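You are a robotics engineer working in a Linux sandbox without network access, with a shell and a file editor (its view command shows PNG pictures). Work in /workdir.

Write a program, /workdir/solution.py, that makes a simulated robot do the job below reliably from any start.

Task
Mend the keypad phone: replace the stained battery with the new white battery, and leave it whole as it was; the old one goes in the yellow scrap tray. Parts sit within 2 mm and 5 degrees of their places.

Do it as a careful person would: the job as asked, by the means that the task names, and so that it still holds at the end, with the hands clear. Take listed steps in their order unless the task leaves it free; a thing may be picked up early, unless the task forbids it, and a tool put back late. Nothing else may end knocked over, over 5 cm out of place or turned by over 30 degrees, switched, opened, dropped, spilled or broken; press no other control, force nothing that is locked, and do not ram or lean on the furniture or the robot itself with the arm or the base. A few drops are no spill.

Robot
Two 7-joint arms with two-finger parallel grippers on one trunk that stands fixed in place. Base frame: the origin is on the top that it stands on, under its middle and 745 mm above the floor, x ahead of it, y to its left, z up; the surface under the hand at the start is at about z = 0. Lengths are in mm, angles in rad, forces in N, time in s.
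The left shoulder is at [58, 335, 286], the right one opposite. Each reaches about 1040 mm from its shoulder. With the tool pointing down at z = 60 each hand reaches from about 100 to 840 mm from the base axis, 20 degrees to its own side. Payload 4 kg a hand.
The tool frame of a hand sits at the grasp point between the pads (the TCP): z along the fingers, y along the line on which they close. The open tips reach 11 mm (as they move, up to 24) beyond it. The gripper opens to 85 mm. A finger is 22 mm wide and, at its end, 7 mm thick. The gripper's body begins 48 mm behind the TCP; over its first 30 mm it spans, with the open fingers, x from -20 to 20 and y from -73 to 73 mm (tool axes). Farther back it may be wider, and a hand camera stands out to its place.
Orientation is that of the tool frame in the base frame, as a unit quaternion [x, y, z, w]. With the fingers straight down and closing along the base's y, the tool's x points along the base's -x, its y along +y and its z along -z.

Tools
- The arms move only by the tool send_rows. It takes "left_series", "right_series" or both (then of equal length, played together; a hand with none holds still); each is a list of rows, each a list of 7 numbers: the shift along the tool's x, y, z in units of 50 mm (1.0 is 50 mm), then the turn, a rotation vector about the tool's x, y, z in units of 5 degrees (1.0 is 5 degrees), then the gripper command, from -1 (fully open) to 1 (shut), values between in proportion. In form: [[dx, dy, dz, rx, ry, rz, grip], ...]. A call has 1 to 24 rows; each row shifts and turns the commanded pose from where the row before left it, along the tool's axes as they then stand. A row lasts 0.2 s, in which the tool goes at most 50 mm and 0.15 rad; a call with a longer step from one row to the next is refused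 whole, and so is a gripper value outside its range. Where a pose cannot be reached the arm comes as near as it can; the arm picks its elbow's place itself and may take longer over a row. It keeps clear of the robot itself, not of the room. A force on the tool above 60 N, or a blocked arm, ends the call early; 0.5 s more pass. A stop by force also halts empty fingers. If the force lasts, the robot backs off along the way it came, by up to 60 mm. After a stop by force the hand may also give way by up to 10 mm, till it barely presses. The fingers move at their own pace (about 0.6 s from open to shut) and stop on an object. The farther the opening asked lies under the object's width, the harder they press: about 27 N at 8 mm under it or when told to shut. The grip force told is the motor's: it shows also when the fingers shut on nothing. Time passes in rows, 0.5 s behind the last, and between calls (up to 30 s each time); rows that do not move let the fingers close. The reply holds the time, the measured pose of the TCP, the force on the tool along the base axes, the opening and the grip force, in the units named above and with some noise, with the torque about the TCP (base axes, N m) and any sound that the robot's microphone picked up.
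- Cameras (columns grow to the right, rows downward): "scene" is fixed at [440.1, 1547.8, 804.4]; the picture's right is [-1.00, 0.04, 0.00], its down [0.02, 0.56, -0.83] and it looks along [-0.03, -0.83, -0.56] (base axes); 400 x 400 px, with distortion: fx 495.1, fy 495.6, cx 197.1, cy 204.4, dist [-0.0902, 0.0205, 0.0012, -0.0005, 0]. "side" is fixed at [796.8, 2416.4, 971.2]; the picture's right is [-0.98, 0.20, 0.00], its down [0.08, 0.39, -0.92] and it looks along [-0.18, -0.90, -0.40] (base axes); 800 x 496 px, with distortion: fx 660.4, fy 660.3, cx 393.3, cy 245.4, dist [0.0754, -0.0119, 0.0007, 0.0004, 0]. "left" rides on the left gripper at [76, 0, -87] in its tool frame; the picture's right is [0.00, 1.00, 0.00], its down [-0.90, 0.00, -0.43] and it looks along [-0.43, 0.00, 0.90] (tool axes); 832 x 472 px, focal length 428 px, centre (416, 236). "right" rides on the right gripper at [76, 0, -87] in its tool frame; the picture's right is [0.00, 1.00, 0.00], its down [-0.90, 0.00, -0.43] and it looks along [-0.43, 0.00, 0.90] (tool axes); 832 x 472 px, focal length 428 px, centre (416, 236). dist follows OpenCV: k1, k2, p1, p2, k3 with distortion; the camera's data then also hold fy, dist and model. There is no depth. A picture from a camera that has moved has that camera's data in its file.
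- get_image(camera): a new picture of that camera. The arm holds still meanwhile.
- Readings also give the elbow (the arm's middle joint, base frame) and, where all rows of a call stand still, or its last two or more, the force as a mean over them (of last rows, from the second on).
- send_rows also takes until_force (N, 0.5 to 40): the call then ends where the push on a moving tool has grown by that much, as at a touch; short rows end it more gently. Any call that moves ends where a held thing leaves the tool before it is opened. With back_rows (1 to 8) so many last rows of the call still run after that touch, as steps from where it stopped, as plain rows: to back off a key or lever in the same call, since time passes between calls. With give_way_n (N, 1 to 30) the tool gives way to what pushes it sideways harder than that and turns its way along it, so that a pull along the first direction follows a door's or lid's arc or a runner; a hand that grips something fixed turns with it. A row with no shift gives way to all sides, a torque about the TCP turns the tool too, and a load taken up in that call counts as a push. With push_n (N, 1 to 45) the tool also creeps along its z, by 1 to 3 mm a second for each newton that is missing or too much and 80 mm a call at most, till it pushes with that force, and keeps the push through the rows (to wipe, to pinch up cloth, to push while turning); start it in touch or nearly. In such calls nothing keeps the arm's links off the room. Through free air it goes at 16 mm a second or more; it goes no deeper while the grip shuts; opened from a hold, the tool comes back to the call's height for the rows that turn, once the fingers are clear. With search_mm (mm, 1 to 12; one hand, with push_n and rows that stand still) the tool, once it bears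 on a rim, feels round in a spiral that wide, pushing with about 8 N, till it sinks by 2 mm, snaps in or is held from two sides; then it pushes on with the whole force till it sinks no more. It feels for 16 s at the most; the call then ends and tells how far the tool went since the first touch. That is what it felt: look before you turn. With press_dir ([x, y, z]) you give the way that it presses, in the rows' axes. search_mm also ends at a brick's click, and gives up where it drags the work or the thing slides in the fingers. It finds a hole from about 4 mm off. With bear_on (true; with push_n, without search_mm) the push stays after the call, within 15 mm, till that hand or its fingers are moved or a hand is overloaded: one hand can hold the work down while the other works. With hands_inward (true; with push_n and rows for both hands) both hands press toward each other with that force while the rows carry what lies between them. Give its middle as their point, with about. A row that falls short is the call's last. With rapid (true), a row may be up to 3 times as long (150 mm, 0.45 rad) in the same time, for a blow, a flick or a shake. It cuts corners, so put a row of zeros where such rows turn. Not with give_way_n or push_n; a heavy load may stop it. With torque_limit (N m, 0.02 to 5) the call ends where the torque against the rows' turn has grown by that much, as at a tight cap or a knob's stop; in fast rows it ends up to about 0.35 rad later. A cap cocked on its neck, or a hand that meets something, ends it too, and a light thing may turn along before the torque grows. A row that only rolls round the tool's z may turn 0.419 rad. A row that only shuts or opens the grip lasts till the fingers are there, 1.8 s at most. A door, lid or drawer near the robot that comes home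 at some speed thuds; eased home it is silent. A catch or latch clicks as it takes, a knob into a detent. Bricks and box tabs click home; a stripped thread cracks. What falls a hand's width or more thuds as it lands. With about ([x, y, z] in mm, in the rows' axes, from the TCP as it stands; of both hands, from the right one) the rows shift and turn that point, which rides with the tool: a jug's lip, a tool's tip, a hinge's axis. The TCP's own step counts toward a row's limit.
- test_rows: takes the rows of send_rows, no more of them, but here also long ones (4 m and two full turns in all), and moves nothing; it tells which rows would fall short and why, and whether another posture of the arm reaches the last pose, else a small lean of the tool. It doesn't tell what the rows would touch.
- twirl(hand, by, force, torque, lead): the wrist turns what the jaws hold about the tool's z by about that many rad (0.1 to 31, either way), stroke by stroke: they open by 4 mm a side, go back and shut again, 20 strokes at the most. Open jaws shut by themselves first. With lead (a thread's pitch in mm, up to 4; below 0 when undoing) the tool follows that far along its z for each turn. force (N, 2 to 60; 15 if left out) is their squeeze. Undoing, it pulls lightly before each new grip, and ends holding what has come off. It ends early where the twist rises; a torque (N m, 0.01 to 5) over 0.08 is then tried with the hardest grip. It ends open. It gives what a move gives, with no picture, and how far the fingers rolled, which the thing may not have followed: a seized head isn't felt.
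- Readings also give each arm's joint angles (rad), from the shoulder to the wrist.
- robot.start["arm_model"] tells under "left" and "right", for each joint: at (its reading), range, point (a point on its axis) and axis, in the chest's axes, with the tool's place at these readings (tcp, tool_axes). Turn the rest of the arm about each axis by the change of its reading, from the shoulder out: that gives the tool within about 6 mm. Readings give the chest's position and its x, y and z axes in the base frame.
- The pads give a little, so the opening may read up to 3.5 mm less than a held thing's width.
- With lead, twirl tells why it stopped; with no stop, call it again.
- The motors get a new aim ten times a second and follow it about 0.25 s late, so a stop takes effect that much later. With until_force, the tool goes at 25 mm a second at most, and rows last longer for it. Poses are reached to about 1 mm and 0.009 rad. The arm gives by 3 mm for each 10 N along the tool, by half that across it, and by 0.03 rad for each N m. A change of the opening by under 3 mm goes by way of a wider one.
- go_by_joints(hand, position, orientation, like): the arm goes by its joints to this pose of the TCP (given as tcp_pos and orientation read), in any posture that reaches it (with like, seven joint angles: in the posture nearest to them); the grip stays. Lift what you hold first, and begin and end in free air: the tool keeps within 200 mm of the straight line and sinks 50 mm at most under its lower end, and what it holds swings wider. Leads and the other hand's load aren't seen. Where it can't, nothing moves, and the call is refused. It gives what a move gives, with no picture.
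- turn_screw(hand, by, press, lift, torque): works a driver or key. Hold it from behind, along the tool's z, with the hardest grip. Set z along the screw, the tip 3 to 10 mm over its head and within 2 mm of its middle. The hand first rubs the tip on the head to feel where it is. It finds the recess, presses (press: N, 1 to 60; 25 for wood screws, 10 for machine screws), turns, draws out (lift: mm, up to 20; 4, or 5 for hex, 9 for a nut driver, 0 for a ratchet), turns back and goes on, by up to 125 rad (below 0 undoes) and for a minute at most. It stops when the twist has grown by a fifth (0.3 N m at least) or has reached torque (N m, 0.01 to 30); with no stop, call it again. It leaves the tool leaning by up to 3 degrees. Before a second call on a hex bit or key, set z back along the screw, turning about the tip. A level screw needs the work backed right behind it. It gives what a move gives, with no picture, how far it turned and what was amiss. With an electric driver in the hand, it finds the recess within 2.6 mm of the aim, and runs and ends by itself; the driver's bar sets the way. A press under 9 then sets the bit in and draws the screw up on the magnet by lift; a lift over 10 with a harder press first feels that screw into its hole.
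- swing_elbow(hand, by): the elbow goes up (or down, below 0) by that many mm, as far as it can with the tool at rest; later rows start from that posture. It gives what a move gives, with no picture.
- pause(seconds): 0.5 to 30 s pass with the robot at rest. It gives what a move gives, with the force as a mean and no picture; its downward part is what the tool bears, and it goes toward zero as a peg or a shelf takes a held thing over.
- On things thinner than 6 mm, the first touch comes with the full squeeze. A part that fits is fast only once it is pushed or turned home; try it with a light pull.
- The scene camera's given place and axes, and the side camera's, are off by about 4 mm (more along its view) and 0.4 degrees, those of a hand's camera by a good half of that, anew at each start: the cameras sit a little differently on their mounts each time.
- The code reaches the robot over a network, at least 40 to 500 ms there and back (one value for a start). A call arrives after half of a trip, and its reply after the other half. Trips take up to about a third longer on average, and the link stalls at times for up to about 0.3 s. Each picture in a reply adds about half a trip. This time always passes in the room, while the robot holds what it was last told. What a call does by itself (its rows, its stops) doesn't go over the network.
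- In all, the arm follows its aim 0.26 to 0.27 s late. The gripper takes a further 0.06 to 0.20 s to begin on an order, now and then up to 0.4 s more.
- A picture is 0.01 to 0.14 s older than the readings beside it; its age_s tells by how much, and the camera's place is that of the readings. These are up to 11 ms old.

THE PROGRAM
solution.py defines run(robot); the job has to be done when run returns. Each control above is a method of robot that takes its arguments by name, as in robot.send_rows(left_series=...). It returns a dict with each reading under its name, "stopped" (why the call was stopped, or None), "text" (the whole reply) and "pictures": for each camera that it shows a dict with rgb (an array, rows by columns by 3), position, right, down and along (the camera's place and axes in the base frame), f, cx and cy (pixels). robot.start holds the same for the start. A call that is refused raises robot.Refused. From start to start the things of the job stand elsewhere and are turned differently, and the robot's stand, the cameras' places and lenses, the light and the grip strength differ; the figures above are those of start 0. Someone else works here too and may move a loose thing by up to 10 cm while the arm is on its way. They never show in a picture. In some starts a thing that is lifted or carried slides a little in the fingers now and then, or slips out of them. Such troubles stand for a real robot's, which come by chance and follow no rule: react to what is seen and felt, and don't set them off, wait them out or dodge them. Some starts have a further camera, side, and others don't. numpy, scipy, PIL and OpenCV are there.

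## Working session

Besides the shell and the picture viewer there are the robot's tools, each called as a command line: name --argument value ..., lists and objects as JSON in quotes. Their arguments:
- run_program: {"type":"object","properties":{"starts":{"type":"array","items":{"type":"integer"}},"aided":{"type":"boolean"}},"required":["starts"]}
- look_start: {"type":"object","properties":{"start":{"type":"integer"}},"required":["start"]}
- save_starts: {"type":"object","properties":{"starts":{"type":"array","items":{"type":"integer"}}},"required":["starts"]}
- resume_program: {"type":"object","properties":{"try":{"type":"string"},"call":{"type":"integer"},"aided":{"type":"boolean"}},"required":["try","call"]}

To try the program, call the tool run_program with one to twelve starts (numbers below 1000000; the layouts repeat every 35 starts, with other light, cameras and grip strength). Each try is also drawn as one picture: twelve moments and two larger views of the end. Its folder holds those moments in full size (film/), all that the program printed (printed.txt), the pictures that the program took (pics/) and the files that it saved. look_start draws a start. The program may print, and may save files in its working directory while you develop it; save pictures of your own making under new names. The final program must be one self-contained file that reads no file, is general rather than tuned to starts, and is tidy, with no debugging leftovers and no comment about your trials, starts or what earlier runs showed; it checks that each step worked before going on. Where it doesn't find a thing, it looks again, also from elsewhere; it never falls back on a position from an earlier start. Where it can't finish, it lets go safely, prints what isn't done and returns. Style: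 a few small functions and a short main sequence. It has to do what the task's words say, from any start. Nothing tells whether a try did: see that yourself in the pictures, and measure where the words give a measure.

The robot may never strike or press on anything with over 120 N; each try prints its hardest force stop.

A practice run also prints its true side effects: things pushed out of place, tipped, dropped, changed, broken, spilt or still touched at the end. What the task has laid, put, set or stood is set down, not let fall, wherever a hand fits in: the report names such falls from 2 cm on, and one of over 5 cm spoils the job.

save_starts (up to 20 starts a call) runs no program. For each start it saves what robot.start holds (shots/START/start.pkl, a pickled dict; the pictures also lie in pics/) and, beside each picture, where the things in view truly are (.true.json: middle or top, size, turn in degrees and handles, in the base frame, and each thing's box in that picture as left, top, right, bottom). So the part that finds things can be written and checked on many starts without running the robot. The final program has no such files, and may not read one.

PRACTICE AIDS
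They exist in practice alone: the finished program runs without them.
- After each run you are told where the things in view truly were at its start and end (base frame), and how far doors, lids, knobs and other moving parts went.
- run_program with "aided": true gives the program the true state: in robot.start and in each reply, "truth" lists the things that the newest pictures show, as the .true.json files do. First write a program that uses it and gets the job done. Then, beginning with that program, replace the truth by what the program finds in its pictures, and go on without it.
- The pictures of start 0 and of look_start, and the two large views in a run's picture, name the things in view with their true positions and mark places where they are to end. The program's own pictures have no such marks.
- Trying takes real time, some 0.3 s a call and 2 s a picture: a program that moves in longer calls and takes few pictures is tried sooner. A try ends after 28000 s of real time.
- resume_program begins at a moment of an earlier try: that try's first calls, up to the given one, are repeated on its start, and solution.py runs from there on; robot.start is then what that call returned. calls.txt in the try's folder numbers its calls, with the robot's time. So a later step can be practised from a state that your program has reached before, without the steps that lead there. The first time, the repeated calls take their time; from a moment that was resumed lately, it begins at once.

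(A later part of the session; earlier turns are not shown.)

View /workdir/v1.png

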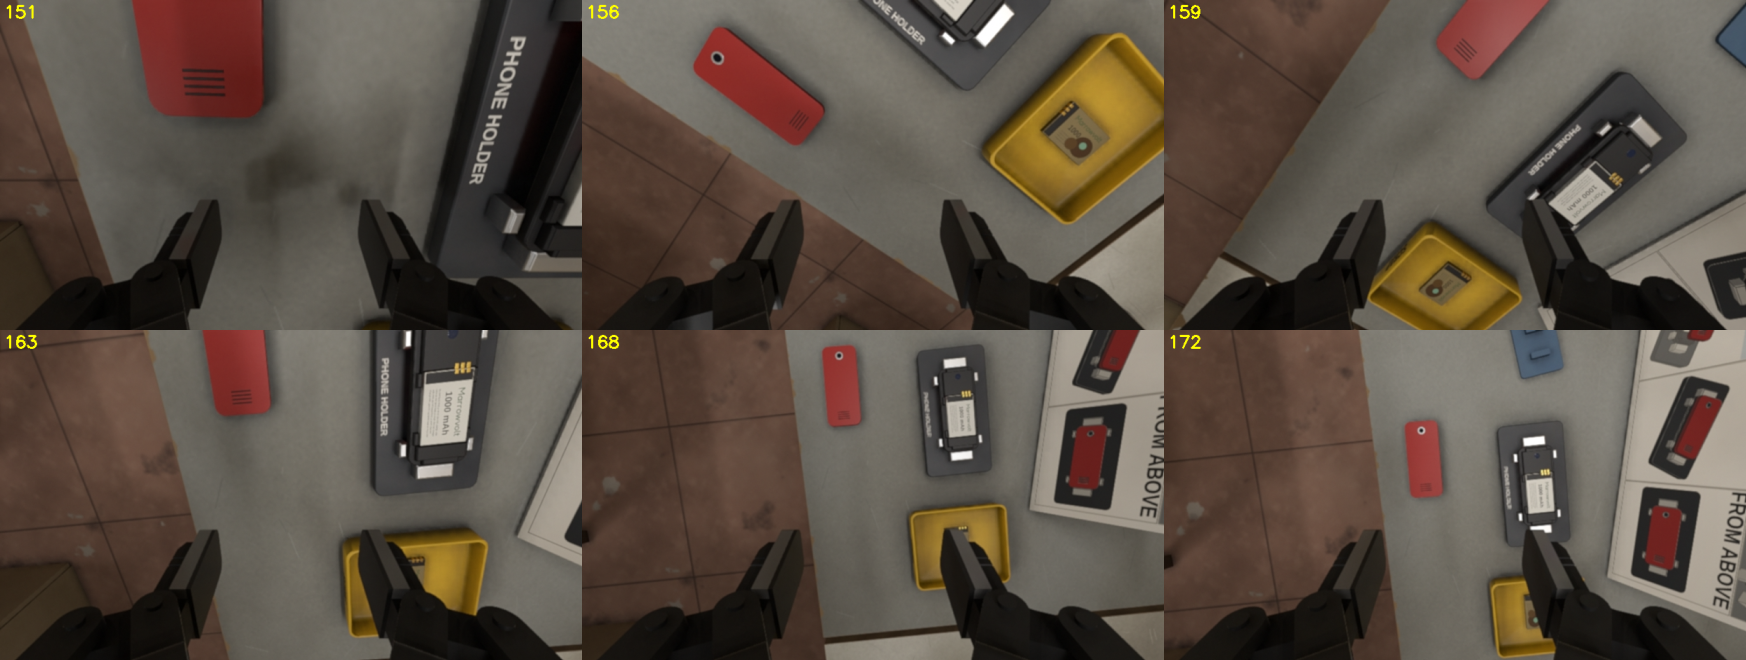

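run_program --starts '[137,138,139,140,211,216,4242,58813,190077,333331,604520,948112]' --aided false

```text
start 137: the program ran to its end; ended at 219 s after 150 calls; force stops 0; side effects: none; picture: runs/045_start137/film.png
truly, at the start (base frame, mm): white battery middle [580.0, 681.0, 16.0], turned -170.0 degrees; keypad phone middle [463.0, 520.0, 30.0], turned -135.0 degrees; red battery cover middle [463.0, 520.0, 35.0], turned -135.0 degrees; yellow scrap tray top [325.0, 396.0, 4.0], turned -135.0 degrees; iron phone holder middle [463.0, 520.0, 15.0], turned -135.0 degrees; battery rest middle [580.0, 681.0, 7.0], turned -170.0 degrees; scrap tray middle [325.0, 396.0, 14.0], turned -135.0 degrees; battery leaflet middle [647.0, 256.0, 133.0], turned -146.0 degrees; small yellow plug middle [771.0, 769.0, 4.0], turned -135.0 degrees; yellow lead middle [700.0, 877.0, 2.0]
truly, at the end (base frame, mm): white battery middle [457.0, 513.0, 34.0], turned -135.0 degrees; keypad phone middle [463.0, 520.0, 30.0], turned -135.0 degrees; red battery cover middle [463.0, 520.0, 35.0], turned -135.0 degrees; stained battery middle [325.0, 397.0, 7.0], turned -135.0 degrees; yellow scrap tray top [325.0, 396.0, 4.0], turned -135.0 degrees; iron phone holder middle [463.0, 520.0, 15.0], turned -135.0 degrees; scrap tray middle [325.0, 396.0, 14.0], turned -135.0 degrees; battery rest middle [580.0, 681.0, 7.0], turned -170.0 degrees; battery leaflet middle [647.0, 256.0, 133.0], turned -146.0 degrees; small yellow plug middle [771.0, 769.0, 4.0], turned -135.0 degrees
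done: find the phone and the parts
done: take the cover off
done: put the stained battery in the tray
done: fit the white battery
done: snap the cover on

start 138: the program ran to its end; ended at 236 s after 148 calls; force stops 0; side effects: none; picture: runs/045_start138/film.png
truly, at the start (base frame, mm): white battery middle [419.0, 663.0, 16.0], turned -99.0 degrees; keypad phone middle [463.0, 520.0, 30.0], turned -135.0 degrees; red battery cover middle [463.0, 520.0, 35.0], turned -135.0 degrees; yellow scrap tray top [325.0, 396.0, 4.0], turned -135.0 degrees; iron phone holder middle [463.0, 520.0, 15.0], turned -135.0 degrees; scrap tray middle [325.0, 396.0, 14.0], turned -135.0 degrees; battery leaflet middle [654.0, 438.0, 133.0], turned -130.0 degrees; battery rest middle [419.0, 663.0, 7.0], turned -99.0 degrees
truly, at the end (base frame, mm): white battery middle [457.0, 513.0, 34.0], turned -135.0 degrees; keypad phone middle [463.0, 520.0, 30.0], turned -135.0 degrees; red battery cover middle [463.0, 520.0, 35.0], turned -135.0 degrees; stained battery middle [325.0, 396.0, 7.0], turned -135.0 degrees; yellow scrap tray top [325.0, 396.0, 4.0], turned -135.0 degrees; iron phone holder middle [463.0, 520.0, 15.0], turned -135.0 degrees; battery leaflet middle [654.0, 438.0, 133.0], turned -130.0 degrees; battery rest middle [419.0, 663.0, 7.0], turned -99.0 degrees; scrap tray middle [325.0, 396.0, 14.0], turned -135.0 degrees; small yellow plug middle [771.0, 769.0, 4.0], turned -135.0 degrees
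done: find the phone and the parts
done: take the cover off
done: put the stained battery in the tray
done: fit the white battery
done: snap the cover on

start 139: the program ran to its end; ended at 251 s after 148 calls; force stops 0; side effects: none; picture: runs/045_start139/film.png
truly, at the start (base frame, mm): white battery middle [418.0, 696.0, 16.0], turned -148.0 degrees; keypad phone middle [463.0, 520.0, 30.0], turned -135.0 degrees; red battery cover middle [463.0, 520.0, 35.0], turned -135.0 degrees; yellow scrap tray top [325.0, 396.0, 4.0], turned -135.0 degrees; battery rest middle [418.0, 696.0, 7.0], turned -148.0 degrees; iron phone holder middle [463.0, 520.0, 15.0], turned -135.0 degrees; scrap tray middle [325.0, 396.0, 14.0], turned -135.0 degrees
truly, at the end (base frame, mm): white battery middle [457.0, 514.0, 34.0], turned -135.0 degrees; keypad phone middle [463.0, 520.0, 30.0], turned -135.0 degrees; red battery cover middle [463.0, 520.0, 35.0], turned -135.0 degrees; stained battery middle [325.0, 396.0, 7.0], turned -135.0 degrees; yellow scrap tray top [325.0, 396.0, 4.0], turned -135.0 degrees; iron phone holder middle [463.0, 520.0, 15.0], turned -135.0 degrees; battery rest middle [418.0, 696.0, 7.0], turned -148.0 degrees; scrap tray middle [325.0, 396.0, 14.0], turned -135.0 degrees; battery leaflet middle [739.0, 343.0, 133.0], turned -142.0 degrees; small yellow plug middle [771.0, 769.0, 4.0], turned -135.0 degrees
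done: find the phone and the parts
done: take the cover off
done: put the stained battery in the tray
done: fit the white battery
done: snap the cover on

start 140: the program ran to its end; ended at 251 s after 149 calls; force stops 0; side effects: none; picture: runs/045_start140/film.png
truly, at the start (base frame, mm): white battery middle [460.0, 722.0, 16.0], turned -108.0 degrees; keypad phone middle [463.0, 520.0, 30.0], turned -135.0 degrees; red battery cover middle [463.0, 520.0, 35.0], turned -135.0 degrees; yellow scrap tray top [325.0, 396.0, 4.0], turned -135.0 degrees; iron phone holder middle [463.0, 520.0, 15.0], turned -135.0 degrees; battery rest middle [460.0, 722.0, 7.0], turned -108.0 degrees; scrap tray middle [325.0, 396.0, 14.0], turned -135.0 degrees; battery leaflet middle [657.0, 329.0, 133.0], turned -132.0 degrees
truly, at the end (base frame, mm): white battery middle [457.0, 514.0, 34.0], turned -135.0 degrees; keypad phone middle [463.0, 520.0, 30.0], turned -135.0 degrees; red battery cover middle [463.0, 520.0, 35.0], turned -135.0 degrees; stained battery middle [324.0, 397.0, 7.0], turned -135.0 degrees; yellow scrap tray top [325.0, 396.0, 4.0], turned -135.0 degrees; iron phone holder middle [463.0, 520.0, 15.0], turned -135.0 degrees; scrap tray middle [325.0, 396.0, 14.0], turned -135.0 degrees; battery rest middle [460.0, 722.0, 7.0], turned -108.0 degrees; battery leaflet middle [657.0, 329.0, 133.0], turned -132.0 degrees; small yellow plug middle [771.0, 769.0, 4.0], turned -135.0 degrees
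done: find the phone and the parts
done: take the cover off
done: put the stained battery in the tray
done: fit the white battery
done: snap the cover on

start 211: the program ran to its end; ended at 246 s after 149 calls; force stops 0; side effects: none; picture: runs/045_start211/film.png
truly, at the start (base frame, mm): white battery middle [773.0, -441.0, 16.0], turned 132.0 degrees; keypad phone middle [626.0, -428.0, 30.0], turned 135.0 degrees; red battery cover middle [626.0, -428.0, 35.0], turned 135.0 degrees; yellow scrap tray top [502.0, -290.0, 4.0], turned 135.0 degrees; battery leaflet middle [453.0, -605.0, 133.0], turned 119.0 degrees; iron phone holder middle [626.0, -428.0, 15.0], turned 135.0 degrees; scrap tray middle [502.0, -290.0, 14.0], turned 135.0 degrees; battery rest middle [773.0, -441.0, 7.0], turned 132.0 degrees
truly, at the end (base frame, mm): white battery middle [620.0, -421.0, 34.0], turned 135.0 degrees; keypad phone middle [626.0, -428.0, 30.0], turned 135.0 degrees; red battery cover middle [626.0, -428.0, 35.0], turned 135.0 degrees; stained battery middle [501.0, -291.0, 7.0], turned 135.0 degrees; yellow scrap tray top [502.0, -290.0, 4.0], turned 135.0 degrees; iron phone holder middle [626.0, -428.0, 15.0], turned 135.0 degrees; battery rest middle [773.0, -441.0, 7.0], turned 132.0 degrees; scrap tray middle [502.0, -290.0, 14.0], turned 135.0 degrees; battery leaflet middle [453.0, -605.0, 133.0], turned 119.0 degrees; small yellow plug middle [875.0, -736.0, 4.0], turned 135.0 degrees
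done: find the phone and the parts
done: take the cover off
done: put the stained battery in the tray
done: fit the white battery
done: snap the cover on

start 216: the program ran to its end; ended at 262 s after 146 calls; force stops 0; side effects: none; picture: runs/045_start216/film.png
truly, at the start (base frame, mm): white battery middle [813.0, -454.0, 16.0], turned 125.0 degrees; keypad phone middle [626.0, -428.0, 30.0], turned 135.0 degrees; red battery cover middle [626.0, -428.0, 35.0], turned 135.0 degrees; yellow scrap tray top [502.0, -290.0, 4.0], turned 135.0 degrees; battery leaflet middle [457.0, -624.0, 133.0], turned 115.0 degrees; iron phone holder middle [626.0, -428.0, 15.0], turned 135.0 degrees; scrap tray middle [502.0, -290.0, 14.0], turned 135.0 degrees
truly, at the end (base frame, mm): white battery middle [620.0, -422.0, 34.0], turned 135.0 degrees; keypad phone middle [626.0, -428.0, 30.0], turned 135.0 degrees; red battery cover middle [626.0, -428.0, 35.0], turned 135.0 degrees; stained battery middle [503.0, -290.0, 7.0], turned 135.0 degrees; yellow scrap tray top [502.0, -290.0, 4.0], turned 135.0 degrees; iron phone holder middle [626.0, -428.0, 15.0], turned 135.0 degrees; scrap tray middle [502.0, -290.0, 14.0], turned 135.0 degrees; battery rest middle [813.0, -454.0, 7.0], turned 125.0 degrees; battery leaflet middle [457.0, -624.0, 133.0], turned 115.0 degrees; small yellow plug middle [875.0, -736.0, 4.0], turned 135.0 degrees
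done: find the phone and the parts
done: take the cover off
done: put the stained battery in the tray
done: fit the white battery
done: snap the cover on

start 4242: the program ran to its end; ended at 283 s after 147 calls; force stops 0; side effects: none; picture: runs/045_start4242/film.png
truly, at the start (base frame, mm): white battery middle [538.0, 668.0, 16.0], turned -158.0 degrees; keypad phone middle [463.0, 520.0, 30.0], turned -135.0 degrees; red battery cover middle [463.0, 520.0, 35.0], turned -135.0 degrees; yellow scrap tray top [325.0, 396.0, 4.0], turned -135.0 degrees; iron phone holder middle [463.0, 520.0, 15.0], turned -135.0 degrees; battery rest middle [538.0, 668.0, 7.0], turned -158.0 degrees; battery leaflet middle [571.0, 335.0, 133.0], turned -143.0 degrees; scrap tray middle [325.0, 396.0, 14.0], turned -135.0 degrees; small yellow plug middle [771.0, 769.0, 4.0], turned -135.0 degrees; yellow lead middle [700.0, 877.0, 2.0]
truly, at the end (base frame, mm): white battery middle [457.0, 513.0, 34.0], turned -135.0 degrees; keypad phone middle [463.0, 520.0, 30.0], turned -135.0 degrees; red battery cover middle [463.0, 520.0, 35.0], turned -135.0 degrees; stained battery middle [325.0, 396.0, 7.0], turned -135.0 degrees; yellow scrap tray top [325.0, 396.0, 4.0], turned -135.0 degrees; iron phone holder middle [463.0, 520.0, 15.0], turned -135.0 degrees; battery leaflet middle [571.0, 335.0, 133.0], turned -143.0 degrees; battery rest middle [538.0, 668.0, 7.0], turned -158.0 degrees; scrap tray middle [325.0, 396.0, 14.0], turned -135.0 degrees; small yellow plug middle [771.0, 769.0, 4.0], turned -135.0 degrees
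done: find the phone and the parts
done: take the cover off
done: put the stained battery in the tray
done: fit the white battery
done: snap the cover on

start 58813: the program ran to its end; ended at 228 s after 146 calls; force stops 0; side effects: none; picture: runs/045_start58813/film.png
truly, at the start (base frame, mm): white battery middle [616.0, 604.0, 16.0], turned -145.0 degrees; keypad phone middle [463.0, 520.0, 30.0], turned -135.0 degrees; red battery cover middle [463.0, 520.0, 35.0], turned -135.0 degrees; yellow scrap tray top [325.0, 396.0, 4.0], turned -135.0 degrees; scrap tray middle [325.0, 396.0, 14.0], turned -135.0 degrees; iron phone holder middle [463.0, 520.0, 15.0], turned -135.0 degrees; battery leaflet middle [693.0, 395.0, 133.0], turned -129.0 degrees
truly, at the end (base frame, mm): white battery middle [457.0, 514.0, 34.0], turned -135.0 degrees; keypad phone middle [463.0, 520.0, 30.0], turned -135.0 degrees; red battery cover middle [463.0, 520.0, 35.0], turned -135.0 degrees; stained battery middle [324.0, 397.0, 7.0], turned -135.0 degrees; yellow scrap tray top [325.0, 396.0, 4.0], turned -135.0 degrees; iron phone holder middle [463.0, 520.0, 15.0], turned -135.0 degrees; battery rest middle [616.0, 604.0, 7.0], turned -145.0 degrees; scrap tray middle [325.0, 396.0, 14.0], turned -135.0 degrees; battery leaflet middle [693.0, 395.0, 133.0], turned -129.0 degrees; small yellow plug middle [771.0, 769.0, 4.0], turned -135.0 degrees
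done: find the phone and the parts
done: take the cover off
done: put the stained battery in the tray
done: fit the white battery
done: snap the cover on

start 190077: the program ran to its end; ended at 246 s after 147 calls; force stops 0; side effects: none; picture: runs/045_start190077/film.png
truly, at the start (base frame, mm): white battery middle [598.0, 628.0, 16.0], turned -148.0 degrees; keypad phone middle [463.0, 520.0, 30.0], turned -135.0 degrees; red battery cover middle [463.0, 520.0, 35.0], turned -135.0 degrees; yellow scrap tray top [325.0, 396.0, 4.0], turned -135.0 degrees; iron phone holder middle [463.0, 520.0, 15.0], turned -135.0 degrees; scrap tray middle [325.0, 396.0, 14.0], turned -135.0 degrees; battery rest middle [598.0, 628.0, 7.0], turned -148.0 degrees; battery leaflet middle [693.0, 444.0, 133.0], turned -143.0 degrees
truly, at the end (base frame, mm): white battery middle [457.0, 513.0, 34.0], turned -135.0 degrees; keypad phone middle [463.0, 520.0, 30.0], turned -135.0 degrees; red battery cover middle [463.0, 520.0, 35.0], turned -135.0 degrees; stained battery middle [324.0, 396.0, 7.0], turned -135.0 degrees; yellow scrap tray top [325.0, 396.0, 4.0], turned -135.0 degrees; iron phone holder middle [463.0, 520.0, 15.0], turned -135.0 degrees; battery rest middle [598.0, 628.0, 7.0], turned -148.0 degrees; scrap tray middle [325.0, 396.0, 14.0], turned -135.0 degrees; battery leaflet middle [693.0, 444.0, 133.0], turned -143.0 degrees; small yellow plug middle [771.0, 769.0, 4.0], turned -135.0 degrees
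done: find the phone and the parts
done: take the cover off
done: put the stained battery in the tray
done: fit the white battery
done: snap the cover on

start 333331: the program ran to its end; ended at 319 s after 168 calls; force stops 0; side effects: none; picture: runs/045_start333331/film.png
truly, at the start (base frame, mm): white battery middle [621.0, 677.0, 16.0], turned -140.0 degrees; keypad phone middle [463.0, 520.0, 30.0], turned -135.0 degrees; red battery cover middle [463.0, 520.0, 35.0], turned -135.0 degrees; yellow scrap tray top [325.0, 396.0, 4.0], turned -135.0 degrees; iron phone holder middle [463.0, 520.0, 15.0], turned -135.0 degrees; battery leaflet middle [657.0, 404.0, 133.0], turned -129.0 degrees; scrap tray middle [325.0, 396.0, 14.0], turned -135.0 degrees; battery rest middle [621.0, 677.0, 7.0], turned -140.0 degrees
truly, at the end (base frame, mm): white battery middle [457.0, 514.0, 34.0], turned -135.0 degrees; keypad phone middle [463.0, 520.0, 30.0], turned -135.0 degrees; red battery cover middle [463.0, 520.0, 35.0], turned -135.0 degrees; stained battery middle [325.0, 397.0, 7.0], turned -135.0 degrees; yellow scrap tray top [325.0, 396.0, 4.0], turned -135.0 degrees; iron phone holder middle [463.0, 520.0, 15.0], turned -135.0 degrees; battery leaflet middle [657.0, 404.0, 133.0], turned -129.0 degrees; scrap tray middle [325.0, 396.0, 14.0], turned -135.0 degrees; battery rest middle [621.0, 677.0, 7.0], turned -140.0 degrees; small yellow plug middle [771.0, 769.0, 4.0], turned -135.0 degrees
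done: find the phone and the parts
done: take the cover off
done: put the stained battery in the tray
the white battery slipped out of the fingers
looking for the white battery again
done: fit the white battery
done: snap the cover on

start 604520: the program ran to its end; ended at 222 s after 148 calls; force stops 0; side effects: none; picture: runs/045_start604520/film.png
truly, at the start (base frame, mm): white battery middle [460.0, 722.0, 16.0], turned -108.0 degrees; keypad phone middle [463.0, 520.0, 30.0], turned -135.0 degrees; red battery cover middle [463.0, 520.0, 35.0], turned -135.0 degrees; yellow scrap tray top [325.0, 396.0, 4.0], turned -135.0 degrees; iron phone holder middle [463.0, 520.0, 15.0], turned -135.0 degrees; battery rest middle [460.0, 722.0, 7.0], turned -108.0 degrees; scrap tray middle [325.0, 396.0, 14.0], turned -135.0 degrees; battery leaflet middle [657.0, 329.0, 133.0], turned -132.0 degrees
truly, at the end (base frame, mm): white battery middle [456.0, 513.0, 34.0], turned -135.0 degrees; keypad phone middle [463.0, 520.0, 30.0], turned -135.0 degrees; red battery cover middle [463.0, 520.0, 35.0], turned -135.0 degrees; stained battery middle [325.0, 395.0, 7.0], turned -135.0 degrees; yellow scrap tray top [325.0, 396.0, 4.0], turned -135.0 degrees; iron phone holder middle [463.0, 520.0, 15.0], turned -135.0 degrees; scrap tray middle [325.0, 396.0, 14.0], turned -135.0 degrees; battery rest middle [460.0, 722.0, 7.0], turned -108.0 degrees; battery leaflet middle [657.0, 329.0, 133.0], turned -132.0 degrees; small yellow plug middle [771.0, 769.0, 4.0], turned -135.0 degrees
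done: find the phone and the parts
done: take the cover off
done: put the stained battery in the tray
done: fit the white battery
done: snap the cover on

start 948112: the program ran to its end; ended at 228 s after 147 calls; force stops 0; side effects: none; picture: runs/045_start948112/film.png
truly, at the start (base frame, mm): white battery middle [580.0, 681.0, 16.0], turned -170.0 degrees; keypad phone middle [463.0, 520.0, 30.0], turned -135.0 degrees; red battery cover middle [463.0, 520.0, 35.0], turned -135.0 degrees; yellow scrap tray top [325.0, 396.0, 4.0], turned -135.0 degrees; iron phone holder middle [463.0, 520.0, 15.0], turned -135.0 degrees; scrap tray middle [325.0, 396.0, 14.0], turned -135.0 degrees; battery rest middle [580.0, 681.0, 7.0], turned -170.0 degrees; battery leaflet middle [647.0, 256.0, 133.0], turned -146.0 degrees
truly, at the end (base frame, mm): white battery middle [457.0, 513.0, 34.0], turned -135.0 degrees; keypad phone middle [463.0, 520.0, 30.0], turned -135.0 degrees; red battery cover middle [463.0, 520.0, 35.0], turned -135.0 degrees; stained battery middle [325.0, 396.0, 7.0], turned -135.0 degrees; iron phone holder middle [463.0, 520.0, 15.0], turned -135.0 degrees; scrap tray middle [325.0, 396.0, 14.0], turned -135.0 degrees; battery rest middle [580.0, 681.0, 7.0], turned -170.0 degrees; battery leaflet middle [647.0, 256.0, 133.0], turned -146.0 degrees; small yellow plug middle [771.0, 769.0, 4.0], turned -135.0 degrees
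done: find the phone and the parts
done: take the cover off
done: put the stained battery in the tray
done: fit the white battery
done: snap the cover on
```

```bash
cd /workdir && cmp solution.py final_solution.py && cat src/a_vision.py src/b_job.py | cmp - solution.py && echo "clean build" && tail -15 solution.py && echo && for r in 043 044 045; do grep -c "slipped" runs/${r}_start*/printed.txt; done | grep -v ":0"; cat runs/04[345]_start*/printed.txt | grep -c "done: snap"; cat runs/04[345]_start*/printed.txt | grep -c "stopped"
```

```text
clean build
def run(robot):
    job = Job(robot)
    steps = [("find the phone and the parts", job.survey),
             ("take the cover off", lambda: job.transfer(COVER, job.cover, job.lay_cover_aside)),
             ("put the stained battery in the tray",
              lambda: job.transfer(OLD, job.holder @ job.cover_seat @ BAY, job.scrap_old)),
             ("fit the white battery", lambda: job.transfer(NEW, job.new, job.fit_new)),
             ("snap the cover on", lambda: job.transfer(COVER, job.cover, job.fit_cover))]
    try:
        while steps:
            steps[0][1]()
            print("done:", steps.pop(0)[0])
    except (Unfinished, robot.Refused) as reason:
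        print(f"stopped: {reason}; not done: " + ", ".join(name for name, _ in steps))
    job.withdraw()

runs/043_start120/printed.txt:1
runs/043_start862001/printed.txt:2
runs/044_start126/printed.txt:3
runs/044_start134/printed.txt:2
runs/045_start333331/printed.txt:1
36
0
```

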